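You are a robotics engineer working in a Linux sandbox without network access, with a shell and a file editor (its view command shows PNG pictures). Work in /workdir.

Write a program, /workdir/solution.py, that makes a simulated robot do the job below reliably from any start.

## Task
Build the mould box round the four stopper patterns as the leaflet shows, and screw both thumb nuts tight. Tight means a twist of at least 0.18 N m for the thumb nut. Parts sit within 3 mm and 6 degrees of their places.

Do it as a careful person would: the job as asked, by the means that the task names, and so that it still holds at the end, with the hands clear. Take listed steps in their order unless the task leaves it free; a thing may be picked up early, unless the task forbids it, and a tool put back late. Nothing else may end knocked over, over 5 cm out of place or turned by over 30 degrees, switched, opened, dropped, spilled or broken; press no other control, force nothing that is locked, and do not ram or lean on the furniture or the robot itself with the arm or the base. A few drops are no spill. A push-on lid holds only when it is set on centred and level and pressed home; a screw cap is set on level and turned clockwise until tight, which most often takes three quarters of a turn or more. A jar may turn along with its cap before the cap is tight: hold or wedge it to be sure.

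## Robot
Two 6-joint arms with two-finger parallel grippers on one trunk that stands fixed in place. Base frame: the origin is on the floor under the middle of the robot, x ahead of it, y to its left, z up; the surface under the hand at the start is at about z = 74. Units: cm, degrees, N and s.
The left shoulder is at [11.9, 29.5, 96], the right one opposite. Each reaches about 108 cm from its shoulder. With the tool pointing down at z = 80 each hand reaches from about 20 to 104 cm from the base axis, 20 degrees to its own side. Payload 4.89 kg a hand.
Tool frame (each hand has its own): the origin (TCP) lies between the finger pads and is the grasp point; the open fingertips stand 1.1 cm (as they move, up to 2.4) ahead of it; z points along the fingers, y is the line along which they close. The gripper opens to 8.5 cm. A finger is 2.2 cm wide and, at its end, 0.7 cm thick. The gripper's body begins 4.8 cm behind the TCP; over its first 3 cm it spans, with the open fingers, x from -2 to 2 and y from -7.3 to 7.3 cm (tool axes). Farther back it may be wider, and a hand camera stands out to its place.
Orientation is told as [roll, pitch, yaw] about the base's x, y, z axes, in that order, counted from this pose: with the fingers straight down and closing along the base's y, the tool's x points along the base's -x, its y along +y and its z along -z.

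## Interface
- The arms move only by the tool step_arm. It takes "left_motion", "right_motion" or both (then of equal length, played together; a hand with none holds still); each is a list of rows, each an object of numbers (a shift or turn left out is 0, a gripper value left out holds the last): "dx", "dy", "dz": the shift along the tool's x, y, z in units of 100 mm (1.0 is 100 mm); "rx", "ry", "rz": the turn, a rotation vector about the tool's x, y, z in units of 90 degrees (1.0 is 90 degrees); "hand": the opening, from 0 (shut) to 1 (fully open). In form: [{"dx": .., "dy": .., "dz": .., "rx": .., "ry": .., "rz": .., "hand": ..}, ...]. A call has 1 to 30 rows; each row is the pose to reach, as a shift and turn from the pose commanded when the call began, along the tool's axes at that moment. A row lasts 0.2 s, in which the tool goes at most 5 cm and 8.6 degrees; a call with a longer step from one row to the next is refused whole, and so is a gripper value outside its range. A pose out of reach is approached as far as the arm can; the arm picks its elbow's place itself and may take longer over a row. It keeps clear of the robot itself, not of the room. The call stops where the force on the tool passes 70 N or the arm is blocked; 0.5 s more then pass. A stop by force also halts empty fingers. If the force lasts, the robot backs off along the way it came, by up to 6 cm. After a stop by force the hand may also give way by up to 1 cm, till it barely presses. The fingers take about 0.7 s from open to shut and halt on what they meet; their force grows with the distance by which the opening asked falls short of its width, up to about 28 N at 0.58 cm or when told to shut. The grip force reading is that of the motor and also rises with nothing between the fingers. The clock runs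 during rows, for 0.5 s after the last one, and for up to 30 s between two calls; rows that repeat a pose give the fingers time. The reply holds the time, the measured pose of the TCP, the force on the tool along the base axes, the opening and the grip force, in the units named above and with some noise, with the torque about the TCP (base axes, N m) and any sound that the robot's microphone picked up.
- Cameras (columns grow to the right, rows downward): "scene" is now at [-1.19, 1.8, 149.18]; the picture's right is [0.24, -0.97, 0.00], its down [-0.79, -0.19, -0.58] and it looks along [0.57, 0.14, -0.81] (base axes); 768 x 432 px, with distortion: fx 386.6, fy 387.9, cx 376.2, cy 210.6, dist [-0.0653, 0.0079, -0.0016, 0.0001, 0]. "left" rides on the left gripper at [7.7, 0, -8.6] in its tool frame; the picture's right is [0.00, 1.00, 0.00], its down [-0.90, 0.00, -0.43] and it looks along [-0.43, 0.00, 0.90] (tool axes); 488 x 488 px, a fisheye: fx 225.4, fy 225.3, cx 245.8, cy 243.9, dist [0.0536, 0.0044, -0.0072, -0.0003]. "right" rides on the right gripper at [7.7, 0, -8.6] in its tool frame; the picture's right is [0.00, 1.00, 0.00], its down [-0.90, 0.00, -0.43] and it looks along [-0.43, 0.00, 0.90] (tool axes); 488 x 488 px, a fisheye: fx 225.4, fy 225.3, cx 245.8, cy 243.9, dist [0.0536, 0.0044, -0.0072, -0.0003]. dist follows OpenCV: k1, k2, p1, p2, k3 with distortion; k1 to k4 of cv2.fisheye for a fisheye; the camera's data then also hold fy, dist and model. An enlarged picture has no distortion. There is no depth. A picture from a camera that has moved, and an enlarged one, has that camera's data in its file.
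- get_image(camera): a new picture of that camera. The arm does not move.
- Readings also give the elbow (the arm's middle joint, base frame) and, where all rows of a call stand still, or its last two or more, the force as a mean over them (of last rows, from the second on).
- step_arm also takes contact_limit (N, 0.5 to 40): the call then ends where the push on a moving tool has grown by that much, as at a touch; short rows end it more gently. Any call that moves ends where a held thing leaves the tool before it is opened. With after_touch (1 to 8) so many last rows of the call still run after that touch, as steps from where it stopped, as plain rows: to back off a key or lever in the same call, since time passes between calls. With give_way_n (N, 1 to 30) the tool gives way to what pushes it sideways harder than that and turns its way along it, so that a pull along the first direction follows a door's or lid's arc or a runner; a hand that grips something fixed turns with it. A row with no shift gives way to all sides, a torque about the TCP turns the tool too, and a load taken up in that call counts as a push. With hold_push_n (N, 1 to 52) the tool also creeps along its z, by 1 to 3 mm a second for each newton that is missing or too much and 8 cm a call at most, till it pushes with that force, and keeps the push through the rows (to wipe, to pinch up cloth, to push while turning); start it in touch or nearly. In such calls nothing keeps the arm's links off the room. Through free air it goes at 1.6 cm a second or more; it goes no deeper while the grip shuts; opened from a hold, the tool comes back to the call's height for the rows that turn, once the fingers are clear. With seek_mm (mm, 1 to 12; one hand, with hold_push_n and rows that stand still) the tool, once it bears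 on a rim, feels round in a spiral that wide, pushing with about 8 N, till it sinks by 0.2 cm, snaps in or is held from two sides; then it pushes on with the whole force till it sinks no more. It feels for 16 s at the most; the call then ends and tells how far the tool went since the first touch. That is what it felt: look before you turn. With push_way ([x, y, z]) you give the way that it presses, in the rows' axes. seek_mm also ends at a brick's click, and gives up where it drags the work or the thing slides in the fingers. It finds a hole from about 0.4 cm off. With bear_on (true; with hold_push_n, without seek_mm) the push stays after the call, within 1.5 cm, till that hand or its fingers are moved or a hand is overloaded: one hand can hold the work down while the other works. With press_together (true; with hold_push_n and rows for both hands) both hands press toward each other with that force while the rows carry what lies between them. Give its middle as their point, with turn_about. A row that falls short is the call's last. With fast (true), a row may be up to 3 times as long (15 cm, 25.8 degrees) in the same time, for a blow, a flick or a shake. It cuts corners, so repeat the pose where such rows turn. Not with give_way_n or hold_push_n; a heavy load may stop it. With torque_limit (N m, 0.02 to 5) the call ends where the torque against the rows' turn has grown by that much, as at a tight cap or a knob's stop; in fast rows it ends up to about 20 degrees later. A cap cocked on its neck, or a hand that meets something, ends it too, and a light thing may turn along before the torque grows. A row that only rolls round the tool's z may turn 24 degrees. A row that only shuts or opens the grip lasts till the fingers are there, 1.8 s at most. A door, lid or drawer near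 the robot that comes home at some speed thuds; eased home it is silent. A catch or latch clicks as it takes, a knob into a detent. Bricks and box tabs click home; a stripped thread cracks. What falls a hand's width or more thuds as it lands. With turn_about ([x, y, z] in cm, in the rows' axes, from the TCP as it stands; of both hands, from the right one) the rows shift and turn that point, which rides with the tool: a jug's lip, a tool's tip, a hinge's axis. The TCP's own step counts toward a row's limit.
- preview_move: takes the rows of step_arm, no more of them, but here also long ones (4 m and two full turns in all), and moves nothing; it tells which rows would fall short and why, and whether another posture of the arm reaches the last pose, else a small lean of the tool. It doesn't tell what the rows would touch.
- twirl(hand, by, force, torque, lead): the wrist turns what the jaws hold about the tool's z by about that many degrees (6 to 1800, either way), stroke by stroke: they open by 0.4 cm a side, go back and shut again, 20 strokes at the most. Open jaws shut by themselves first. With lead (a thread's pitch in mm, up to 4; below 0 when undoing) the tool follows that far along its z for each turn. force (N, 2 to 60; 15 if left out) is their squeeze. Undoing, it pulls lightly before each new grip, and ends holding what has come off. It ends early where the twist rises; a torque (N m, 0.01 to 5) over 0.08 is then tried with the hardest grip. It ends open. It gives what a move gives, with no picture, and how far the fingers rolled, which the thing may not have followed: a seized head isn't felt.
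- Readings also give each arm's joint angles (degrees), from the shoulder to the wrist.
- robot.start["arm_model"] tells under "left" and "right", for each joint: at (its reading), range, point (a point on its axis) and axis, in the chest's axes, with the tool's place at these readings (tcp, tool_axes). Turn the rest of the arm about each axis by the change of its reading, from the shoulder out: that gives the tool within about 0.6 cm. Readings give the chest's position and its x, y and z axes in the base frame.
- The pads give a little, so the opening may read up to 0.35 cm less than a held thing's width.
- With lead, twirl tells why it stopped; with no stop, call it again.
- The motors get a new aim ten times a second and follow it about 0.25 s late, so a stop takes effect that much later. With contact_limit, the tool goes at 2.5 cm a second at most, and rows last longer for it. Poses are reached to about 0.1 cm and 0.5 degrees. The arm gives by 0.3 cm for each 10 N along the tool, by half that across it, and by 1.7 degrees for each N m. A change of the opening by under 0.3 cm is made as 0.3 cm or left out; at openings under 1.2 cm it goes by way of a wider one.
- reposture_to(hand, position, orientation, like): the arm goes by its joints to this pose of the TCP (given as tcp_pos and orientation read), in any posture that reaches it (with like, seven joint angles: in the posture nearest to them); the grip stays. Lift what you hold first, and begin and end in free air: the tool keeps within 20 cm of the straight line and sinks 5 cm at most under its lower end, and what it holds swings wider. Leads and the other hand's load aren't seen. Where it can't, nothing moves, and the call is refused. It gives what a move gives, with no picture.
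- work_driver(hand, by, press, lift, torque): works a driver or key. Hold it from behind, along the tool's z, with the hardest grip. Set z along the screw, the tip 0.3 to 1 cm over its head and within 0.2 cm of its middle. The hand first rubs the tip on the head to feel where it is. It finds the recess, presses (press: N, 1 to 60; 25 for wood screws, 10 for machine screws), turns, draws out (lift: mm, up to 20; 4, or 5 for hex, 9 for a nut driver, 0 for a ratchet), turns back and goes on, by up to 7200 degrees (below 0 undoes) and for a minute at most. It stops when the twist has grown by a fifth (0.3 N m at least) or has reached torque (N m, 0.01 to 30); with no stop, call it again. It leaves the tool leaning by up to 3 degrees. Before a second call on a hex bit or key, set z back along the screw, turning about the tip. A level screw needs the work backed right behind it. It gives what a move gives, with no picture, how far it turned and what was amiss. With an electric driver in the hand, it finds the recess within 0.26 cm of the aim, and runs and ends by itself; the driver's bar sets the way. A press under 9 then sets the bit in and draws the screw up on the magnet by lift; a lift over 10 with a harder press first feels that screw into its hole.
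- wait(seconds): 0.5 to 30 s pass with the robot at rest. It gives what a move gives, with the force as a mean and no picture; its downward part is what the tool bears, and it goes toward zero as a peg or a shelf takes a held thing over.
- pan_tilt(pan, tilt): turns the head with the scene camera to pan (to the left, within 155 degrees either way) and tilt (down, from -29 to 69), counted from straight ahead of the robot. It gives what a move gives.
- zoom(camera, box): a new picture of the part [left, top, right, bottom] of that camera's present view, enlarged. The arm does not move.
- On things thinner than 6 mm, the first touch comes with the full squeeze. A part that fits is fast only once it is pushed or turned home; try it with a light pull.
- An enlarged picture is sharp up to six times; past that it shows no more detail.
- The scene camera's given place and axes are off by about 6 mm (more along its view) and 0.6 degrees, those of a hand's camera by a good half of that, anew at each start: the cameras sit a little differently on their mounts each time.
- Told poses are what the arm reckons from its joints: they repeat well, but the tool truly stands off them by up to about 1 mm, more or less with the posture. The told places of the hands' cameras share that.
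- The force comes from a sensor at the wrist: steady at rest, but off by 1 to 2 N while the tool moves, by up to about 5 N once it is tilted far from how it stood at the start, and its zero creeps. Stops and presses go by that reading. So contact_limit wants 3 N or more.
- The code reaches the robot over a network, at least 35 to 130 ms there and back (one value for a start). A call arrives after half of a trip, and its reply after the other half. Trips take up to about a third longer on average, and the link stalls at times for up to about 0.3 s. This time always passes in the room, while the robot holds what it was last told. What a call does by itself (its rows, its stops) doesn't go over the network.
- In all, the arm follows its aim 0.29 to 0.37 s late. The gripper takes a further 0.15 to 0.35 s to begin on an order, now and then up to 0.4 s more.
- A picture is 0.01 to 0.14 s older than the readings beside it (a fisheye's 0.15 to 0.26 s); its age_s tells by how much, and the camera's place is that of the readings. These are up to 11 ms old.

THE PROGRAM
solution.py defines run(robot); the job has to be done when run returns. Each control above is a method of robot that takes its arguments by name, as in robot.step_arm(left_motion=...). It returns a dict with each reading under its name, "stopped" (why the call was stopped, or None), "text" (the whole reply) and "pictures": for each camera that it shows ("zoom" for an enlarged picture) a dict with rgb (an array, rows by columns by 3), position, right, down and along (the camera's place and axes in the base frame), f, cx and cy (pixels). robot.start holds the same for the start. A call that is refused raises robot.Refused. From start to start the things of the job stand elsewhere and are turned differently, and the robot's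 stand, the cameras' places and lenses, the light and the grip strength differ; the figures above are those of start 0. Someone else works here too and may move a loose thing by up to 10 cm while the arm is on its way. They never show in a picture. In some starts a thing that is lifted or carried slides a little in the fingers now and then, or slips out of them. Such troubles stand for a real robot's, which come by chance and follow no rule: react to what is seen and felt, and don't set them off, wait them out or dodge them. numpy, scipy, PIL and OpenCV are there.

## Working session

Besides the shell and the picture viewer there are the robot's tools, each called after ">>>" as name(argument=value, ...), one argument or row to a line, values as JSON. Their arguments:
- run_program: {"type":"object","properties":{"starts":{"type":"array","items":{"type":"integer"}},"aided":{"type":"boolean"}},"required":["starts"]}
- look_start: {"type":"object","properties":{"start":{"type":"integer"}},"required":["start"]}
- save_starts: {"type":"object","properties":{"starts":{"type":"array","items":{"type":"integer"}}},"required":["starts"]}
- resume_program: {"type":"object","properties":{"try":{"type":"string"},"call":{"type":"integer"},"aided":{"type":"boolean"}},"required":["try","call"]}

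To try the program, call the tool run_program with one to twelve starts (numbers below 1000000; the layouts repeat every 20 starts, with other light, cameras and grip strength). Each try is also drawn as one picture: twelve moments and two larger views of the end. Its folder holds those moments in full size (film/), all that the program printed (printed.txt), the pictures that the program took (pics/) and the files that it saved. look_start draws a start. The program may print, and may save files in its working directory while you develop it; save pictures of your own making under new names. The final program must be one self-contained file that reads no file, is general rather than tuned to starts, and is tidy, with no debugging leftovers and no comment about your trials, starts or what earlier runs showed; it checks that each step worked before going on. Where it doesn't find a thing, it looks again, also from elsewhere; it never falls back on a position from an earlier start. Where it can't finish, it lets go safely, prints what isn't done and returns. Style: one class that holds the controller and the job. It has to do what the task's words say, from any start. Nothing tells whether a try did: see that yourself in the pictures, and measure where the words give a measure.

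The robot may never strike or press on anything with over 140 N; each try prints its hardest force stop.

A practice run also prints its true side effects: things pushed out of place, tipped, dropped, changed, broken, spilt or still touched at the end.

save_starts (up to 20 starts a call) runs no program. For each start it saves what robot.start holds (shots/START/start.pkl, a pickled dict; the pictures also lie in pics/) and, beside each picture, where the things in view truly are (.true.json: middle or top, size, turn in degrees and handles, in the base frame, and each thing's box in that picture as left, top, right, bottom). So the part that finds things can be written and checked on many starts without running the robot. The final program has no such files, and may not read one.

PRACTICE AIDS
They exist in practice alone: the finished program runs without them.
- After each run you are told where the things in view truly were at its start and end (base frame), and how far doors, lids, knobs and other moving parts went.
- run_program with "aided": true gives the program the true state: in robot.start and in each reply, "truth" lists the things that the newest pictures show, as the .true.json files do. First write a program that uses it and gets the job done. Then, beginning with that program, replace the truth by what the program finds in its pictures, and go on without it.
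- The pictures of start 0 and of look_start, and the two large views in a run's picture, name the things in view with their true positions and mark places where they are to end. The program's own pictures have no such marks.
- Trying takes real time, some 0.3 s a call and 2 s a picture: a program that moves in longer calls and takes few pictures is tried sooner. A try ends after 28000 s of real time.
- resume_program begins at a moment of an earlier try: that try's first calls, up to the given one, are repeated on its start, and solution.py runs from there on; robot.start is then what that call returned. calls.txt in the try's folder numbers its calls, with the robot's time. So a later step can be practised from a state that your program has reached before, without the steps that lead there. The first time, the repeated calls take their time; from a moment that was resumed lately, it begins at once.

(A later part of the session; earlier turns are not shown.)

```bash
cd /workdir && sed -n 790,1246p src/a_core.py
```

```text
def fit_along(views, kind, frame, spread, reach, **options):
    """Like fit, but a long part is also tried up to reach cm farther along either way, coarsely and then finely."""
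    best = fit(views, kind, frame, spread, **options)
    for stride, count in ((0.5, int(reach / 0.5)), (0.15, 2)) if kind.flat and reach else ():
        start = (inverse(frame) @ best[0])[0, 3]
        for index, way in product(range(1, count + 1), (-1, 1)):
            if best[1] < 0.85:
                trial = fit(views, kind, frame @ pose((start + way * index * stride, 0, 0)), spread, **options)
                best = max(best, trial, key=lambda option: option[1])
    return best


def remeasure(view, kind, frame):
    """The pose of a resting part from one view of where it was, or None if it is not there.

    A part that is hidden keeps its pose."""
    tilt = tilt_of(frame)
    if tilt < 10:
        spread = (0.5, 0.5, 0.6 * (kind is FUNNEL), 3 * (kind in WALLS), 0, 8 * bool(kind.fold))
    else:
        spread = (0.5, 0.5, 0, 0, 0, 8 * (tilt < 170 or bool(kind.fold)))
    seen, support = fit_along([view], kind, frame, spread, 1.0, search=0.35, base_axes=tilt >= 10)
    if support < 0.75:
        trial = fit([view], kind, confirm([view], kind, frame, slack=1.0)[1], spread, 0.35, base_axes=tilt >= 10)
        seen, support = max((seen, support), trial, key=lambda option: option[1])
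    hit = match(view, kind, seen, 0.1)
    dev.fit(None, "part", view, kind, frame, seen, hit[0] if hit else 0, support)  # DEV
    if support > (0.55 if kind.flat else 0.4 if hit and hit[0] > 0.3 else 0.8):
        return seen
    return None if kind.flat or match(view, kind, frame, 0.1) else frame


def calibrate(groups, frame):
    """Finds from views of the base plate how the camera truly sits on its mount.

    Within a group of views only the wrist has rolled, so they share the arm's own small error.
    Gives the camera's correction, the plate's pose and the share of edges that agree."""
    sightings = []
    for group, views in enumerate(groups):
        for view in views:
            seen, _ = fit([view], PLATE, frame, (1, 1, 0.5, 0, 0, 2), search=0.8)
            sightings.append((group, view, *find_edges(view, PLATE, seen, 2.5)))

    def misses(guess):
        found = []
        for group, view, points, normals, edges, weight in sightings:
            plate = pose(guess[9:].reshape(-1, 3)[group]) @ frame @ upright(*guess[6:8], 0, guess[8])
            trial = SimpleNamespace(sight=inverse(view.told @ nudge(guess[:6])), focal=view.focal, centre=view.centre)
            found.append(((edges - project(trial, carry(plate, points))) * normals).sum(1)[weight > 0.3])
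        return np.concatenate(found)

    guess = np.zeros(9 + 3 * len(groups))
    for scale in (5.0, 0.4):
        guess = least_squares(lambda step: np.r_[scale * np.arcsinh(misses(step) / scale), 2 * step[:6],
                                                 15 * step[9:]], guess).x
    agreed = np.abs(misses(guess)) < 1.0
    return guess[:6], frame @ upright(*guess[6:8], 0, guess[8]), agreed.sum() / max(len(agreed), 100)


def ring_colours(views, frame):
    """How well each ring of the plate (rows) shows each pattern's colour (columns)."""
    shares = np.zeros((len(RING_X), len(PATTERNS)))
    for row, x in enumerate(RING_X):
        spots = [(view, project(view, carry(frame, circle(1.0, DECK, x)))[None]) for view in views]
        shown = sum(pick_pixels(view.free, spot).sum() for view, spot in spots)
        for column, colour in enumerate(PATTERNS):
            shares[row, column] = sum(pick_pixels(colour_score(view, colour) * view.free, spot).sum()
                                      for view, spot in spots) / max(shown, 20)
    return shares


def read_rings(views, frame):
    """The colours of the plate's rings, along its x."""
    colours = [list(PATTERNS)[column] for column in ring_colours(views, frame).argmax(1)]
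    if len(set(colours)) < len(PATTERNS):
        raise LookupError("the rings of the base plate could not be told apart")
    return colours


# ---------------------------------------------------------------------- maps of the table

CELL = 0.3
MAP_X, MAP_Y = np.arange(18, 122, CELL), np.arange(-66, 80, CELL)
MAP_ORIGIN = np.array([MAP_X[0], MAP_Y[0]])
LEVELS = np.array([0.6, 1.3, 1.95, 2.3, 2.9, 3.3, 3.7, 4.7, 5.4, 6.1, 6.4, 7.1, 7.9, 8.6, 9.8, 11, 13, 15, 17, 20,
                   23, 26, 29, 60])


def from_above(view, image, z):
    """A picture laid out on the map's cells as if all that it shows were at the level z."""
    lens = np.array([[view.focal, 0, view.centre[0]], [0, view.focal, view.centre[1]], [0, 0, 1]])
    cells = np.array([[0, CELL, MAP_X[0]], [CELL, 0, MAP_Y[0]], [0, 0, z], [0, 0, 1]])
    warp = lens @ view.sight[:3] @ cells
    ahead = warp[2, 0] * np.arange(len(MAP_Y)) + warp[2, 1] * np.arange(len(MAP_X))[:, None] + warp[2, 2] > 1
    return ahead * cv2.warpPerspective(image, warp, (len(MAP_Y), len(MAP_X)),
                                       flags=cv2.INTER_LINEAR | cv2.WARP_INVERSE_MAP)


def colour_map(views, colour, levels, least=0.7):
    """For each cell, the share of the views (counted as at least so many) that show the colour there at the levels."""
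    total, count = np.zeros((2, len(MAP_X), len(MAP_Y)), np.float32)
    for view in views:
        for z in levels:
            total += from_above(view, colour_score(view, colour) * view.free, z)
            count += from_above(view, view.free, z)
    return total / np.maximum(count, least * len(levels))


def footprint(solids, margin=0.0):
    """The map's cells under the solids (base frame)."""
    mask = paint(np.zeros((len(MAP_X), len(MAP_Y)), np.uint8),
                 [((solid[:, :2] - MAP_ORIGIN) / CELL)[:, ::-1] for solid in solids])
    size = 2 * int(round(margin / CELL)) + 1
    return cv2.dilate(mask, cv2.getStructuringElement(cv2.MORPH_ELLIPSE, (size, size))) > 0


def candidates(views, kind, count, where=None):
    """The upright poses on the table at which the views best show a part's colour and plan."""
    foot = TABLE + kind.foot
    evidence = colour_map(views, kind.colour, foot + kind.height * np.array([0.45, 0.7, 0.95]))
    half = int(np.hypot(*kind.half) / CELL + 5)
    best, best_yaw = np.full(evidence.shape, -1.0, np.float32), np.zeros(evidence.shape)
    for yaw in np.arange(0, 180, 2.5) if kind.fold == 180 else [0.0]:
        plan = [(solid[:, :2] / CELL + half)[:, ::-1] for solid in placed(kind, upright(0, 0, 0, yaw))]
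        inside = paint(np.zeros((2 * half + 1,) * 2, np.uint8), plan)
        around = cv2.dilate(inside, np.ones((9, 9))) - cv2.dilate(inside, np.ones((3, 3)))
        response = cv2.filter2D(evidence, -1, (inside / inside.sum() - around / around.sum()).astype(np.float32))
        best_yaw[response > best] = yaw
        best = np.maximum(best, response)
    if where is not None:
        best[~where] = -1
    found = []
    while len(found) < count and best.max() > 0.1:
        i, j = np.unravel_index(best.argmax(), best.shape)
        found.append(upright(MAP_X[i], MAP_Y[j], foot, best_yaw[i, j]))
        best[footprint(placed(kind, found[-1]), 1.0)] = -1
    return found


def confirm(views, kind, frame, slack=0.5):
    """How well the views together show the part near the pose, and the pose they agree on."""
    best, yaws = (0.0, frame), {45: range(-18, 19, 9), 90: range(-45, 45, 15), 180: (-2, -1, 0, 1, 2)}
    for yaw in yaws.get(kind.fold, [0]) if tilt_of(frame) < 10 else [0]:
        trial = frame @ upright(0, 0, 0, yaw)
        hits = sorted(filter(None, (match(view, kind, trial, slack) for view in views)), key=lambda hit: -hit[0])
        hits = hits[:int(np.ceil(0.75 * len(hits)))]
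        if hits and np.mean([hit[0] for hit in hits]) > best[0]:
            place = np.median([hit[1][:3, 3] for hit in hits], axis=0)
            best = (float(np.mean([hit[0] for hit in hits])), pose(place, trial[:3, :3]))
    return best


def carve(views, known):
    """The height of what stands on the table besides the known solids.

    A place is empty down to the lowest level through which the views see the table. What
    hides the table up to its far edge is a leaflet that leans back, and then comes the wall."""
    height = np.full((len(MAP_X), len(MAP_Y)), 8.5, np.float32)
    bare = [np.maximum(colour_score(view, "table"), cover(view, known)) * view.free for view in views]
    for z in (6.0, 4.6, 3.2, 2.2, 1.2, 0.0):
        clear = sum(from_above(view, image, TABLE + z) for view, image in zip(views, bare))
        seen = sum(from_above(view, view.free, TABLE + z) for view in views)
        height[clear > np.clip(0.35 * seen, 0.5, 2.2)] = z
    height = ndimage.grey_opening(height, 3)
    patches, _ = ndimage.label(ndimage.binary_opening(height == 0, np.ones((7, 7))))
    table = patches == np.bincount(patches[patches > 0]).argmax()
    far = np.where(table, MAP_X[:, None], -np.inf).max(0)
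    behind = MAP_X[:, None] - np.maximum(far, 60)
    height = np.where(behind > 0, np.clip(2.6 * behind, 8.5, 29), height)
    height[MAP_X > np.percentile(far[far > 0], 85) + CELL] = 60
    return height


def tops_of(height, solids):
    """A map of heights with the solids added."""
    height = height.copy()
    for solid in solids:
        height[footprint([solid]) & (height < solid[:, 2].max() - TABLE)] = solid[:, 2].max() - TABLE
    return height


def relief(height, solids):
    """For each of the LEVELS, how far each cell is from anything that rises over the level below."""
    tops = tops_of(height, solids)
    return np.array([CELL * (cv2.distanceTransform((tops <= level).astype(np.uint8), cv2.DIST_L2, 5) - 0.5)
                     for level in np.r_[0.1, LEVELS[:-1]]])


def cells_of(points):
    cells = np.round((points[:, :2] - MAP_ORIGIN) / CELL).astype(int)
    return tuple(np.clip(cells, 0, (len(MAP_X) - 1, len(MAP_Y) - 1)).T)


def clearance(ranges, points):
    """How far each point keeps off the things in a relief."""
    rows, columns = cells_of(points)
    return np.maximum(ranges[:, rows, columns], points[:, 2] - TABLE - LEVELS[:, None]).min(0)


def facets(things, point, radius):
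    """The planes round the solids near a point, and where each solid's begin. They take in what lies under it.

    The plate and the rack are set a little lower, since the fingertips may come down on them."""
    sets = []
    for kind, frame in things:
        for solid in placed(kind, raised(frame, -0.2 * (kind in (PLATE, RACK)))):
            if np.linalg.norm(solid - point, axis=1).min() < radius or kind.size > 3.5:
                planes = ConvexHull(np.vstack([solid, solid * (1, 1, 0)])).equations
                sets.append(planes[np.unique(np.round(6 * planes[:, :3]), axis=0, return_index=True)[1]])
    return np.vstack(sets), np.cumsum([0] + [len(planes) for planes in sets[:-1]])


def depth_clear(bounds, points):
    """How far the points keep off the solids within some facets, below 0 if they are inside one."""
    planes, starts = bounds
    return np.maximum.reduceat(planes[:, :3] @ points.T + planes[:, 3:], starts).min()


def drag_ways(kind, frame, bounds, ranges, unknown):
    """The level shifts that take a wall clear of everything, without running it into anything on the way."""
    body = carry(frame, box_points(kind.corners.min(0), kind.corners.max(0), 0.55))
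    flat = on_table(kind, levelled(kind, frame))
    rim = carry(flat, box_points(kind.corners.min(0), kind.corners.max(0), 1.0))
    touch = min(depth_clear(bounds, body), 0) - 0.1
    for way in circle(1, 0, count=24) @ turn((0, 0, -yaw_of(frame))):
        for length in range(1, 24):
            if depth_clear(bounds, body + length * way) < touch or (
                    length > 1 and clearance(unknown, body + length * way).min() < 0):
                break
            if clearance(ranges, rim + length * way).min() > 1.5 and length > 2:
                yield length * way
                break


def arm_clearance(ranges, side, tool, points):
    """How far the wrist and the points (tool frame) keep off the things in a relief, and the hand off the table."""
    joints, spread = posture(side, tool).joints, carry(tool, points)
    return min(clearance(ranges, spread).min(), clearance(ranges, joints).min() - 6,
               spread[points[:, 2] < -3, 2].min() - TABLE, joints[:, 2].min() - 6 - TABLE)


def best_route(ranges, side, start, goal, points):
    """The lowest route on which the points (tool frame) pass over all loose things and keep off the rest."""
    floor = max(TABLE + 11.4 - (points @ tool[2, :3]).min() for tool in (start, goal))
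    routes = []
    for lift, back in product((0, 3, 7, 12, 18), (0, 8, 20)):
        path = route(side, start, goal, max(floor, min(start[2, 3], goal[2, 3])) + lift, back)
        rooms = np.array([arm_clearance(ranges, side, tool, points) for tool in path])
        routes.append((5 * (np.maximum(2.5 - rooms, 0) ** 3).sum() + lift / 10 + back / 10, path))
        if rooms.min() > 2.0:
            break
    return min(routes, key=lambda option: option[0])[1]


def make_view(picture, tone, opening, correction):
    """A picture with its camera, its colours against the table's tone and the hand masked out."""
    told = camera_pose(picture)
    log = np.log(cv2.GaussianBlur(picture["rgb"].astype(np.float32), (0, 0), 0.9) + 6)
    tones = (log[..., 0] - log[..., 1] - float(tone[0]) + 0.19, log[..., 2] - log[..., 1] - float(tone[1]) - 0.18,
             log[..., 1] - float(tone[2]))
    view = SimpleNamespace(told=told, sight=inverse(told @ nudge(correction)), tool=told @ inverse(MOUNT),
                           focal=picture["f"], centre=np.array([picture["cx"], picture["cy"]]) - 0.5,
                           rgb=picture["rgb"], light=np.exp(tone[2]), tones=tones, scores={},
                           free=np.pad(np.ones(np.subtract(log.shape[:2], 4), np.float32), 2))
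    return hide(view, [carry(view.tool, solid) for solid in finger_solids(opening) + [PALM]])


def camera_pose(picture):
    left, _, right = np.linalg.svd(np.array([picture[axis] for axis in ("right", "down", "along")]).T)
    return pose(picture["position"], left @ right)


def find_parts(views, wanted, taken):
    """The loose parts that the views show outside the taken solids, the likeliest of each kind first."""
    bare = colour_map(views, "table", [TABLE])
    parts, where = [], ~footprint(taken, 0.5)
    for kind in LOOSE_KINDS:
        found = []
        for frame in candidates(views, kind, wanted[kind.name] + 6, where) if wanted[kind.name] else []:
            quality, frame = confirm(views, kind, frame)
            solids = placed(kind, frame)
            around = footprint(solids, 3.0) & ~footprint(solids, 1.0)
            quality *= 0.5 + 0.5 * ramp(bare[around].sum() / max(around.sum(), 1), 0.1, 0.45)
            if quality > 0.3:
                found.append(SimpleNamespace(kind=kind, pose=frame, quality=quality))
        found.sort(key=lambda part: -part.quality)
        for part in found[:wanted[kind.name]]:
            where &= ~footprint(placed(kind, part.pose), 0.7)
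            parts.append(part)
        for view in views:
            view.scores.pop(kind.colour, None)
    return parts


def find_rack(views, taken):
    """The rack (a list of its kind and pose) and the walls in its slots, of which either outer row may hold the short ones."""
    fits = []
    for frame, yaw in product(candidates(views, RACKED, 2, ~footprint(taken, 5.0)), (0, 180)):
        frame = frame @ upright(0, 0, 0, yaw)
        near = [view for view in views if match(view, RACKED, frame, 0.1)]
        for search in (0.8, 0.3):
            frame, support = fit(near, RACKED, frame, (0.5, 0.5, 0, 0, 0, 3), search)
        fits.append((support, frame))
    support, frame = max(fits, key=lambda option: option[0], default=(0, None))
    if support < 0.5:
        return [], []
    return [(RACK, frame)], [SimpleNamespace(kind=kind, pose=frame @ pose((x, y, 0))) for kind, x, y in SLOTS]


def search_cells(views, known, height):
    """For each colour of the kit, the cells where a fallen part may lie and nothing else has its colour."""
    views, cells = [hide(view, known) for view in views], {}
    for colour in {kind.colour for kind in LOOSE_KINDS + [LONG_WALL]}:
        shown = np.max([colour_map(views, colour, [TABLE + z], least=2) for z in (0.3, 1.5, 3, 4.5)], axis=0)
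        foreign = ndimage.binary_dilation((shown > 0.6) & (height > 0), iterations=3)
        cells[colour] = (ndimage.minimum_filter(height, 9) < 3) & ~foreign
        for view in views:
            view.scores.pop(colour)
    return cells


def patches(views, kind, count, where, tops):
    """The points at which the views best agree on a patch of a part's colour and size."""
    levels, reach = np.arange(0.7, 10, 1.4), min(kind.size, 4.0) / CELL
    evidence = np.array([colour_map(views, kind.colour, [TABLE + z], least=2.5) for z in levels])
    inner, outer = (ndimage.gaussian_filter(evidence, (0, width, width)) for width in (0.6 * reach, 1.8 * reach))
    borne = levels[:, None, None] < ndimage.maximum_filter(tops, int(2 * reach)) + kind.size + 0.7
    stack = (inner - outer) * borne * where
    response = stack.max(0)
    peaks = np.argwhere((response == ndimage.maximum_filter(response, int(2 * reach) + 3)) & (response > 0.02))
    return [np.array([MAP_X[i], MAP_Y[j], TABLE + levels[stack[:, i, j].argmax()]])
            for i, j in sorted(peaks, key=lambda peak: -response[tuple(peak)])[:count]]


def triangulate(views, kind, frame, slack):
    """How well the views show the part turned as in the pose, and the pose shifted to where their rays meet."""
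    curvature, qualities = 0.002 * np.eye(3), []
    pull = curvature @ middle_of(kind, frame)
    for view in views:
        hit = match(view, kind, frame, slack)
        if hit and hit[0] > 0:
            eye = inverse(view.sight)[:3, 3]
            ray = middle_of(kind, hit[1]) - eye
            across = hit[0] ** 2 * (np.eye(3) - np.outer(ray, ray) / (ray @ ray))
            curvature, pull = curvature + across, pull + across @ eye
            qualities.append(hit[0])
    shift = np.linalg.solve(curvature, pull) - middle_of(kind, frame)
    return sum(qualities) / max(len(views), 1), pose(shift) @ frame


def lying_poses(views, kind, point):
    """The poses near a point, each at another tilt, in which a part's silhouette fits the views best."""
    slack, poses = 1.2 + kind.size / 3, []
    for tilt in kind.tilts:
        level = not tilt[1] and tilt[0] in (0, 180)
        period = kind.fold if level else 180 if kind.ends_alike and tilt == (90, 0) else 360
        trials = [triangulate(views, kind, pose(point, turn((0, 0, yaw)) @ turn((*tilt, 0)))
                              @ pose((0, 0, -kind.height / 2)), slack)
                  for yaw in np.arange(0, period or 1, min(50 / kind.size, 15))]
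        best = max(range(len(trials)), key=lambda index: trials[index][0])
        poses.append(trials[best])
        if period == 360:
            poses.append(trials[(best + len(trials) // 2) % len(trials)])
    return [frame for quality, frame in sorted(poses, key=lambda option: -option[0])[:6] if quality > 0.05]


def panel_poses(view, kind):
    """The poses in which a wall's face would fill one of the smooth white patches of a view."""
    steep = np.hypot(*np.gradient(cv2.GaussianBlur(view.tones[2], (0, 0), 0.8)))
    face, poses = rectangle(kind.half[0], kind.height / 2, 0), []
    for limit in (0.008, 0.016, 0.04):
        smooth = ndimage.binary_opening((steep < limit) & (colour_score(view, "white") > 0.2), iterations=2)
        labels, _ = ndimage.label(smooth)
        for label in np.flatnonzero(np.bincount(labels[smooth]) > 500):
            patch = ndimage.binary_dilation(labels == label, iterations=2)
            corners = cv2.approxPolyN(cv2.convexHull(np.argwhere(patch)[:, ::-1].astype(np.float32)), 4)
            if patch.sum() < 0.7 * cv2.contourArea(corners) or corners.size < 8:
                continue
            for first in (0, 1):
                rays = (np.roll(corners.reshape(4, 2), first, 0) - view.centre) / view.focal
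                _, turns, places, misses = cv2.solvePnPGeneric(face, rays, np.eye(3), None, flags=cv2.SOLVEPNP_IPPE)
                for vector, place, miss in zip(turns, places, np.ravel(misses)):
                    frame = (inverse(view.sight) @ pose(place.ravel(), turn(np.degrees(vector.ravel())))
                             @ pose((0, kind.height / 2, 0), turn((90, 0, 0))))
                    poses += [frame] * int(miss * place[2, 0] < 0.5)
    return poses


def nearest_views(views, place):
    """The four nearest of the views that show a place on the table."""
    ring = circle(2, TABLE + 1, *place[:2])
    showing = [view for view in views if pick_pixels(view.free, project(view, ring)[None]).any()]
    return sorted(showing, key=lambda view: np.linalg.norm(inverse(view.sight)[:3, 3] - ring[0]))[:4]


def agreement(view, kind, frame):
    """The share of a part's edges that one view bears out."""
    points, _, edges, weight = find_edges(view, kind, frame, 2.5)
    near = np.linalg.norm(edges - project(view, carry(frame, points)), axis=1) < 1.5
    return (near & (weight > 0)).sum() / max(len(points), 8 * kind.size + 4)


def rate(views, kind, frame, solids, reach, sway=10):
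    """Fits a guess at a fallen part to the nearest views, and scores how well edges and colour agree.

    It may be off by reach along its length, and by sway in its tilt. A part is likelier to lie level."""
    middle, spread = middle_of(kind, frame), (0.6, 0.6, 0.6, sway, sway, 10)
    near = [hide_nearer(view, solids, middle) for view in nearest_views(views, middle)]
    for search in (1.4, 0.7)[not kind.flat:]:
        frame, _ = fit(near, kind, frame, spread, search, base_axes=True)
    if heights(kind, frame).min() < TABLE + 0.3:
        frame, spread = on_table(kind, frame), (0.3, 0.3, 0.03, sway / 2, sway / 2, 5)
    frame, support = fit_along(near, kind, frame, spread, reach, base_axes=True)
    support = min(support, sorted([0, 0] + [agreement(view, kind, frame) for view in near])[-2])
    quality = np.mean([hit[0] for hit in (match(view, kind, frame, 0.05) for view in near) if hit] or [0])
    score = (support if kind in WALLS else 0.65 * support + 0.5 * min(quality, 0.7)) + 0.05 * (not sway)
    dev.log("   rest", kind.name, middle_of(kind, frame), "tilt", tilt_of(frame), "yaw", yaw_of(frame), "q", quality, "sup", support, "score", score)  # DEV
    return SimpleNamespace(score=score, pose=frame)


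def distinct(kind, finds):
    """The finds, the best first, without those that lie about where a better one does."""
    kept = []
    for find in sorted(finds, key=lambda find: -find.score):
        if all(np.linalg.norm(middle_of(kind, find.pose) - middle_of(kind, other.pose)) > 1.2 for other in kept):
            kept.append(find)
    return kept


def locate(views, kind, where, height, known, guesses):
    """Where the views may show a fallen part, the likeliest find first.

    It has to lie within the cells given, on the table or on what stands there: the known things
    (each a kind and a pose) and those of the map of heights."""
    def possible(frame, play):
        aloft = heights(kind, frame).min() - TABLE
        return (where[cells_of(middle_of(kind, frame)[None])][0]
                and -play < aloft < tops[footprint(placed(kind, frame), CELL)].max(initial=0) + play)

    solids, tops = solids_of(known), tops_of(height, solids_of(known))
    alike = solids_of([(other, frame) for other, frame in known if other.colour == kind.colour and other is not PLATE])
    views = [hide(view, alike) for view in views]
    trials = candidates(views, kind, 2, where) if kind.flat else []
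    for point in patches(views, kind, 2 if kind.flat else 5, where, tops):
        trials += lying_poses(nearest_views(views, point), kind, point)
    for view in views if kind in WALLS else ():
        trials += panel_poses(view, kind)
    trials = guesses + [frame for frame in trials if possible(frame, 3.0)]
    finds = distinct(kind, [rate(views, kind, frame, solids, 0) for frame in trials])
    angles = (0, kind.fold / 3, -kind.fold / 3) if kind.fold in (45, 90) else [0]
    for find in finds[:3]:
        finds += [rate(views, kind, find.pose @ upright(0, 0, 0, angle), solids, 3) for angle in angles]
        finds.append(rate(views, kind, levelled(kind, find.pose), solids, 3, sway=0))
    alike = [SimpleNamespace(score=9, pose=frame) for other, frame in known if other is kind]
    return distinct(kind, alike + [find for find in finds if possible(find.pose, 0.7)])[len(alike):]
```

```bash
cd /workdir && sed -n 1,420p src/b_job.py
```

```text
# ---------------------------------------------------------------------- the job

SURVEY_LANES = {"left": (54, 34, 14), "right": (-42, -23, -4)}
SURVEY_STOPS = ((44, 0), (61, 0), (77, 0), (80, 20))    # x and lean
SURVEY_Z = 108.0
CLEAR_Z = TABLE + 11.5      # over every loose thing
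ROW_UNITS = np.array([10, 10, 10, 90, 90, 90])
PLAY = np.array([0.1, 0.1, 0.1, 0.35, 0.35, 0.35])
PITCH = 1.0                 # mm, of the studs' thread
RUN_DOWN = 1850             # how far a started nut turns till it is just short of the bar
SNUG, FIRM, TIGHT = 0.06, 0.21, 0.26    # N m
MOVES_PER_STEP, REPEATS = 36, 5         # how long a step is tried, and how often through the same trouble
LIKELY, SURE = 0.5, 0.7                 # scores of a fallen part, seen from afar and from near
PLUMB = grasp_of(0)
NO_PLAN = SimpleNamespace(grasp=PLUMB, room=-1, cost=1000)


class MouldBuilder:
    """The controller of the two arms, and the job that it does with them.

    One arm works at a time while the other is parked. A step that goes wrong raises
    RuntimeError, or LookupError where a thing is not where it was seen last."""

    def __init__(self, robot):
        self.robot, self.now = robot, robot.start
        self.side = "right"
        self.lens = {side: robot.start["pictures"][side] for side in SIDES}
        self.bias = {side: np.zeros(3) for side in SIDES}
        self.aim = {side: self.tool(side) for side in SIDES}
        self.correction = {side: np.zeros(6) for side in SIDES}
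        self.tone = {side: np.array([0.19, -0.18, 4.5]) for side in SIDES}
        self.plate = self.height = self.cells = self.held = None
        self.work = None        # the part that the hand has gone for, till it is seen in its seat or set down
        self.steps, self.seats, self.parts, self.rack, self.failed_grips = [], [], [], [], []
        self.tight = False

    # ------------------------------------------------------------------ moving

    def tool(self, side=None):
        side = side or self.side
        axes = Rotation.from_euler("xyz", self.now[f"{side}_orientation"], degrees=True).as_matrix()
        return pose(self.now[f"{side}_tcp_pos"] + self.bias[side], axes @ TOOL_DOWN)

    def opening(self):
        return self.now[f"{self.side}_gripper_width"]

    def take(self, reply, aim=None):
        """Takes in a reply. Rows count from the commanded pose, which the arm is within its play of."""
        start, self.now = self.tool()[:3, 3], reply
        if aim is None or reply["stopped"]:
            self.aim[self.side] = self.tool()
        else:
            miss = step_of(inverse(aim) @ self.tool())
            self.aim[self.side] = nudge(step_of(aim @ nudge(miss - 0.7 * np.clip(miss, -PLAY, PLAY))))
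        if self.held:
            way = self.tool()[:3, 3] - start
            self.work.trail = start + way * max(0.5, 1 - 6 / (np.linalg.norm(way) + 1e-6))
            if self.opening() < max(self.held.width - 0.7, 0.2) or "left the tool" in (reply["stopped"] or ""):
                self.held = None
                raise LookupError(f"the {self.work.kind.name} slipped out of the fingers")
        return reply["stopped"]

    def step(self, shifts, opening=None, **options):
        """One call of step_arm, with a row for each shift of the commanded pose."""
        rows = [dict(zip(("dx", "dy", "dz", "rx", "ry", "rz"), (step_of(shift) / ROW_UNITS).tolist()))
                for shift in shifts]
        if opening is not None:
            rows[0]["hand"] = float(np.clip(opening / WIDE_OPEN, 0, 1))
        reply = self.robot.step_arm(**{f"{self.side}_motion": rows}, **options)
        dev.step(self, reply, len(rows), options, self.aim[self.side] @ shifts[-1])  # DEV
        return self.take(reply, None if "hold_push_n" in options else self.aim[self.side] @ shifts[-1])

    def follow(self, path, opening=None, rest=0, **options):
        """Takes the tool through the poses and rests at the last. Tells why it stopped short, if so."""
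        path = list(path) + [path[-1]] * rest
        while path:
            aim = self.aim[self.side]
            path[:1] = between(self.side, aim, path[0], stride=4.9)
            shifts = list(takewhile(lambda shift: np.linalg.norm(turn_vector(shift)) < 165,
                                    (inverse(aim) @ tool for tool in path[:30])))
            stopped = self.step(shifts, opening, **options)
            if stopped:
                return stopped
            if np.linalg.norm((self.tool() - path[len(shifts) - 1])[:3, 3]) > 1.5:
                return "it fell short"
            del path[:len(shifts)]
        return None

    def move(self, goal, stride=4.0, **options):
        path = between(self.side, self.aim[self.side], goal, stride)
        return self.follow([pulled_in(self.side, tool) for tool in path], **options)

    def lift(self, height, stride=0.6, **options):
        return self.move(drawn_back(self.aim[self.side], height), stride, **options)

    def press(self, force, rows=6, **options):
        """Pushes straight down with a force."""
        self.step([pose()] * rows, hold_push_n=force, push_way=(-self.tool()[2, :3]).tolist(), **options)

    def set_opening(self, opening):
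        self.step([pose()], opening)

    def built(self):
        return [(STUDS, self.plate)] + [(seat.kind, self.plate @ seat.pose) for seat in self.seats if seat.filled]

    def loose(self, but=None):
        return [(part.kind, part.pose) for part in self.parts if part is not but]

    def known(self, but=None):
        """The kinds and poses of all the things that have been measured."""
        return self.loose(but) + self.built() + [(PLATE, self.plate), (PINS, self.plate)] + self.rack

    def relief(self, but=None):
        return relief(self.height, solids_of(self.known(but)))

    def held_solids(self):
        return placed(self.held.kind, self.tool() @ self.held.grip) if self.held else []

    def hand_and_load(self, opening):
        """Points all over the hand and what it holds, in the tool frame."""
        load = placed(self.held.kind, self.held.grip) if self.held else []
        return np.vstack([hand_points(round(opening + 0.3))] + [edge_points(solid) for solid in load])

    def travel(self, goal, opening=None):
        """Goes up, across and down to a pose by the lowest way that keeps off everything."""
        if self.height is None:
            path = route(self.side, self.aim[self.side], goal, SURVEY_Z, 0)
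        else:
            path = best_route(self.relief(), self.side, self.aim[self.side], goal,
                              self.hand_and_load(max(self.opening(), opening or 0)))
        if opening is not None and self.tool()[2, 3] < CLEAR_Z + 2:
            rise = sum(gap(tool, path[0]) < 0.1 for tool in path)
            stopped = self.follow(path[:rise]) or self.follow(path[rise - 1:], opening, rest=3)
        else:
            stopped = self.follow(path, opening, rest=3)
        if stopped:
            raise RuntimeError(f"the {self.side} arm was stopped on its way: {stopped}")

    def park(self):
        self.travel(hand_pose((42, 62 * SIDES[self.side], SURVEY_Z), 0))

    def take_turn(self, side):
        if self.side != side:
            self.park()
        self.side = side

    # ------------------------------------------------------------------ looking

    def look(self, point, radius):
        """An enlarged view from the working hand of what lies within radius of a point."""
        lens = self.lens[self.side]
        x, y, z = carry(inverse(self.tool() @ MOUNT), point)
        angle = np.arctan2(np.hypot(x, y), z)
        middle = (lens["cx"], lens["cy"]) + lens["f"] * angle * np.array([x, y]) / max(np.hypot(x, y), 1e-6)
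        half = int(np.clip(lens["f"] * np.arctan2(radius, np.linalg.norm([x, y, z])), 41, 125))
        left, top = (int(np.clip(place, half + 40, len(lens["rgb"]) - half - 40)) - half for place in middle)
        box = [left, top, left + 2 * half, top + 2 * half]
        picture = self.robot.zoom(camera=self.side, box=box)["pictures"]["zoom"]
        tone = table_tone(picture["rgb"])
        if tone is not None:
            self.tone[self.side] = tone
        view = make_view(picture, self.tone[self.side], self.opening(), self.correction[self.side])
        drift = 0.15 * np.clip((view.tool - self.tool())[:3, 3], -0.2, 0.2)
        self.bias[self.side] += drift
        self.aim[self.side] = pose(drift) @ self.aim[self.side]
        dev.picture(self, view, picture)  # DEV
        return view

    def scan(self):
        """Views of the whole table, each arm's of its own half."""
        views = {side: [] for side in SIDES}
        for side in SIDES:
            self.take_turn(side)
            self.travel(hand_pose((SURVEY_STOPS[0][0], SURVEY_LANES[side][0], SURVEY_Z), 0), WIDE_OPEN)
            for lane, y in enumerate(SURVEY_LANES[side]):
                for x, lean in SURVEY_STOPS[::-1] if lane % 2 else SURVEY_STOPS:
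                    if self.move(hand_pose((x, y, SURVEY_Z), 0, lean), rest=1) is None:
                        views[side].append(self.look((x + 3 + 0.8 * lean, y, TABLE), 30))
        return views

    def views_round(self, point, radius):
        """Views of a place from four sides."""
        if not self.held and point[1] * SIDES[self.side] < -12:
            self.take_turn(other_side(self.side))
        views = []
        for i, j in QUARTERS:
            x = np.clip(point[0] + 7, 48, 68) + 9 * i
            self.travel(hand_pose((x, point[1] + 9 * j, TABLE + 27), 0, np.clip(1.5 * (point[0] - x), 0, 30)),
                        None if self.held else WIDE_OPEN)
            views.append(hide(self.look(point, radius), self.held_solids()))
        return views

    def survey(self):
        """Finds the plate, the loose parts and all else that stands on the table."""
        views = self.scan()
        everything = views["left"] + views["right"]
        found = candidates(everything, PLATE, 4)
        scores = [ring_colours(everything, frame).max(0).min() for frame in found]
        if max(scores, default=0) < 0.2:
            raise LookupError("the base plate was not found")
        self.plate = found[int(np.argmax(scores))]
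        for side in reversed(SIDES):
            self.calibrate(side)
            for view in views[side]:
                view.sight = inverse(view.told @ nudge(self.correction[side]))
        self.steps = leaflet(read_rings(everything, self.plate))
        self.seats = sum(self.steps, [])
        self.rack, walls = find_rack(everything, placed(PLATE, self.plate))
        wanted = Counter(seat.kind.name for seat in self.seats)
        self.parts = walls + find_parts(everything, wanted, solids_of([(PLATE, self.plate)] + self.rack))
        self.height = carve(everything, solids_of(self.known()))
        self.cells = search_cells(everything, solids_of(self.known()), self.height)
        dev.survey(self)  # DEV

    def calibrate(self, side):
        """Finds how the hand's camera sits, from views of the plate at several turns and places."""
        self.take_turn(side)
        middle, groups = carry(self.plate, (0, 0, DECK)), []
        heading = np.degrees(np.arctan2(middle[1] - 42 * SIDES[side], middle[0] - 6)) + 12 * SIDES[side]
        for shift, turns in (((0, 11, 31), [0]), ((0, 0, 31), (-120, 0, 120)), ((0, 0, 14), (120, 0, -120)),
                             ((0, -11, 31), [0])):
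            groups.append([])
            for angle in turns:
                if self.move(hand_pose(middle + turn((0, 0, heading)) @ shift, heading + angle), rest=3) is None:
                    groups[-1].append(hide(self.look(middle, 15), placed(STUDS, self.plate)))
        correction, plate, support = calibrate(groups, self.plate)
        dev.log("calibrated", side, correction, plate[:2, 3], yaw_of(plate), support)  # DEV
        if support < 0.6:
            raise LookupError("the base plate could not be measured")
        self.correction[side], self.plate = correction, plate

    def measure(self, part):
        """Measures a loose part from where the hand is. Tells whether it is about where it was thought to be."""
        kind, before = part.kind, part.pose
        view = self.look(middle_of(kind, before), max(6.5, kind.size + 2))
        others = solids_of(self.built() + self.loose() * (not kind.flat))
        frame = remeasure(hide_nearer(view, others, middle_of(kind, before)), kind, before)
        if frame is None:
            raise LookupError(f"the {kind.name} is not where it was")
        part.pose = frame
        return (np.linalg.norm(middle_of(kind, before) - middle_of(kind, frame)) < 0.7
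                and np.linalg.norm(turn_vector(inverse(before) @ frame)) < 8)

    def measure_plate(self, seat):
        """Measures the plate from over a seat. Tells whether it is about where it was."""
        middle = carry(self.plate, (0.6 * seat.pose[0, 3], 0.6 * seat.pose[1, 3], DECK))
        view = hide(self.look(middle, 14), solids_of(self.built()) + self.held_solids())
        level = upright(*self.plate[:2, 3], TABLE, yaw_of(self.plate))
        frame, support = fit([view], PLATE, level, (0.5, 0.5, 0.1, 0, 0, 2), search=0.5)
        dev.fit(self, "plate", view, PLATE, self.plate, frame, 0, support)  # DEV
        if support > 0.55:
            self.plate = frame
        return support > 0.55

    def find_plate_again(self):
        """Looks for the plate round where it was."""
        views, fits = self.views_round(self.plate[:3, 3], 24), []
        for frame in [self.plate] + candidates(views, PLATE, 3):
            frame = frame @ upright(0, 0, 0, 180 * (abs(wrap(yaw_of(frame) - yaw_of(self.plate))) > 90))
            for search in (1.5, 0.5):
                frame, support = fit(views, PLATE, frame, (2, 2, 0, 0, 0, 5), search)
            fits.append((support, frame))
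        support, frame = max(fits, key=lambda option: option[0])
        dev.log("plate again", frame[:3, 3], yaw_of(frame), support)  # DEV
        if support < 0.3:
            raise LookupError("the base plate was not found again")
        self.plate = frame

    def locate(self, views, kind, guesses, least):
        """The poses at which the views show a part with at least some score, the likeliest first."""
        finds = locate(views, kind, self.cells[kind.colour], self.height, self.known(), guesses)
        dev.located(self, views, kind, finds, guesses, least)  # DEV
        return [find.pose for find in finds if find.score > least]

    def find_again(self, kind, trail=None, guesses=()):
        """Looks for a part round where it was last, or else over the whole table, and tells whether it is found."""
        seats = [seat for seat in self.seats if seat.kind is kind and not seat.filled]
        guesses = [*guesses] + [self.plate @ seat.pose for seat in seats]
        for near in [trail, None][trail is None:]:
            views = sum(self.scan().values(), []) if near is None else self.views_round(near, 20)
            for guess in self.locate(views, kind, guesses, LIKELY)[:3]:
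                views = self.views_round(middle_of(kind, guess), kind.size + 3)
                for frame in self.locate(views, kind, [guess], SURE)[:1]:
                    home = [seat for seat in seats if is_home(kind, self.plate @ seat.pose, frame)]
                    if home:
                        home[0].filled = True
                    else:
                        self.parts.append(SimpleNamespace(kind=kind, pose=frame))
                    return True
        return False

    def look_at_held(self):
        kind = self.held.kind
        if kind.flat and not self.held.edgewise:
            return self.look(carry(self.tool(), (0.55 * kind.half[0], 0, 2)), 0.7 * kind.half[0] + 2)
        return self.look(middle_of(kind, self.tool() @ self.held.grip), max(4.0, kind.size + 0.5))

    def fit_held(self, view, guess, spread, search=0.35):
        """How the held part sits in the tool's frame, and the share of its edges that agree."""
        frame, support = fit_along([view], self.held.kind, view.tool @ guess, spread, search, search=search)
        dev.fit(self, "held", view, self.held.kind, view.tool @ guess, frame, 0, support)  # DEV
        return inverse(view.tool) @ frame, support

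    def hold(self, grip, width, askew):
        """Notes that the part in work is between the fingers."""
        self.held = SimpleNamespace(kind=self.work.kind, grip=grip, width=width, askew=askew,
                                    edgewise=abs(grip[1, 1]) < 0.7)
        self.note_grip()

    def note_grip(self):
        """Measures the part between the fingers. Unless it is askew, it stands where its height is known."""
        held, view = self.held, self.look_at_held()
        spread = (0.2, 0.2, 0.1, 1.5, 1.5, 0.5) if held.askew else (0.2, 0.2, 0.003, 0.3, 0.1, 0.5)
        grip, support = self.fit_held(view, held.grip, spread)
        if support > 0.5:
            held.grip = grip
        seen, _ = self.fit_held(view, held.grip, slide_spread(held.kind))
        off = step_of(inverse(held.grip) @ seen)
        held.seen = seen if np.linalg.norm(off[:3]) < 0.25 and np.linalg.norm(off[3:]) < 3 else held.grip

    def check_grip(self):
        """Follows up a slide of the held part in the fingers."""
        held, view, spread = self.held, self.look_at_held(), slide_spread(self.held.kind)
        _, still = fit([view], held.kind, view.tool @ held.seen, spread / 60, search=0.35)
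        seen, support = self.fit_held(view, held.seen, spread)
        if support < 0.5:
            seen, support = max((seen, support), self.fit_held(view, held.seen, 3 * spread, search=1.0),
                                key=lambda option: option[1])
        if support > max(0.5, still + 0.2):
            dev.log("SLIDE", step_of(inverse(held.seen) @ seen), still, support)  # DEV
            held.askew |= tilt_of(inverse(held.seen) @ seen) > 2.5
            held.grip, held.seen = seen @ inverse(held.seen) @ held.grip, seen

    def inspect(self, seat):
        """Tells whether the part sits in its seat, looking from a second side if the first view leaves doubt."""
        kind, frame, views = seat.kind, self.plate @ seat.pose, []
        for shift, play in ((None, 0.06), ((0, 6, 0), 0.2), ((0, -12, 0), 0.2)):
            if shift is None:
                self.lift(max(CLEAR_Z + 4 - self.tool()[2, 3], 4), stride=2, rest=3)
            else:
                self.travel(self.aim[self.side] @ pose(shift))
            views.append(self.look(middle_of(kind, frame), max(5.0, kind.size + 2)))
            seen, support = fit(views, kind, frame, (play, play, 0.4, 2, 2, 2 * bool(kind.fold)))
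            dev.fit(self, "seated", views[-1], kind, frame, seen, 0, support)  # DEV
            if support > 0.6 and is_home(kind, frame, seen):
                return True
        return False

    # ------------------------------------------------------------------ planning

    def place_option(self, seat, side, grasp):
        """The cost, the pose on the plate and the pinch with which the arm best seats a part after a grasp.

        The pose is None where the part has to be laid down again first."""
        kind, options = seat.kind, []
        if grasp.edgewise:
            return (*self.place_option(seat, other_side(side), PLUMB)[:2], edge_pinch(kind))
        direct = grasp.steps == 0 and (seat.roomy or abs(grasp.pitch) + abs(grasp.slant) < 10)
        for angle in seat.turns if direct else ():
            spot = seat.pose @ upright(0, 0, 0, angle)
            pinch = pinch_pose(kind, grasp.slant, grasp.pitch, seat.aside * spot[1, 0])
            tool = self.plate @ spot @ pinch
            if reachable(side, tool) and reachable(side, raised(tool, seat.depth + 4)):
                options.append((strain(side, tool), spot, pinch))
        return min(options, key=lambda option: option[0], default=(6, None, pinch_pose(kind, grasp.slant, grasp.pitch)))

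    def effort(self, side, tool):
        """A cost for how the arm stands at a pose and for the failures near it, or None if it is out of reach."""
        if not (reachable(side, tool) and reachable(side, raised(tool, 4))):
            return None
        failures = sum(gap(tool, other) < 2 and np.linalg.norm(turn_vector(inverse(tool) @ other)) < 25
                       for other in self.failed_grips)
        return strain(side, tool) + 0.3 * (side != self.side) + 4 * failures

    def plan(self, seat, part, ranges):
        """The arm and the square grasp of a part that have the most room and take the fewest steps."""
        best, options = NO_PLAN, {}
        for grasp, side in product(grasps(part.kind, part.pose), SIDES):
            if best.cost < grasp.cost:
                break
            key = (side, grasp.edgewise, grasp.slant, round(grasp.pitch))
            cost, spot, pinch = options[key] = options.get(key) or self.place_option(seat, side, grasp)
            _, tool = gripping_pose(part.kind, part.pose, grasp, pinch)
            effort = self.effort(side, tool)
            if effort is not None:
                room = arm_clearance(ranges, side, tool, hand_points(round(grasp.opening, 1)))
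                cost += grasp.cost + effort + crowding(room)
                if cost < best.cost:
                    best = SimpleNamespace(seat=seat, part=part, side=side, grasp=grasp, pinch=pinch,
                                           spot=spot, room=room, cost=cost)
        return best

    def plan_roughly(self, seat, part):
        """The best of the rough grasps of a part, with the pads' room worked out exactly."""
        kind, best = part.kind, NO_PLAN
        bounds = facets(self.known(part), middle_of(kind, part.pose), kind.size + 7)
        ranges, unknown = relief(self.height, solids_of(self.known(part) + [(kind, part.pose)])), relief(self.height, [])
        for grasp, pinch in rough_grasps(kind, part.pose):
            if best.cost < grasp.cost:
                break
            _, tool = gripping_pose(kind, part.pose, grasp, pinch)
            pads, upper = (points(round(grasp.opening, 2)) for points in (pad_points, hand_points))
            room = depth_clear(bounds, carry(tool, pads))
            if room < -0.05 or best.cost < grasp.cost + pinching(room):
                continue
            room = min(room, depth_clear(bounds, carry(tool @ pose((0, -grasp.shift, 0)), pad_points(grasp.width))),
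                       *(depth_clear(bounds, carry(drawn_back(tool, height), pads)) for height in (1, 2.5, 5)),
                       clearance(unknown, carry(tool, pads)).min() + 0.3)
            for side in SIDES:
                effort = self.effort(side, tool)
                if effort is not None:
                    free = min(room, arm_clearance(ranges, side, tool, upper[upper[:, 2] < -1]))
                    if grasp.cost + effort + pinching(free) < best.cost:
                        best = SimpleNamespace(seat=seat, part=part, side=side, grasp=grasp, pinch=pinch, spot=None,
                                               room=free, cost=grasp.cost + effort + pinching(free))
        return best

    def plan_drag(self, seat, part):
```

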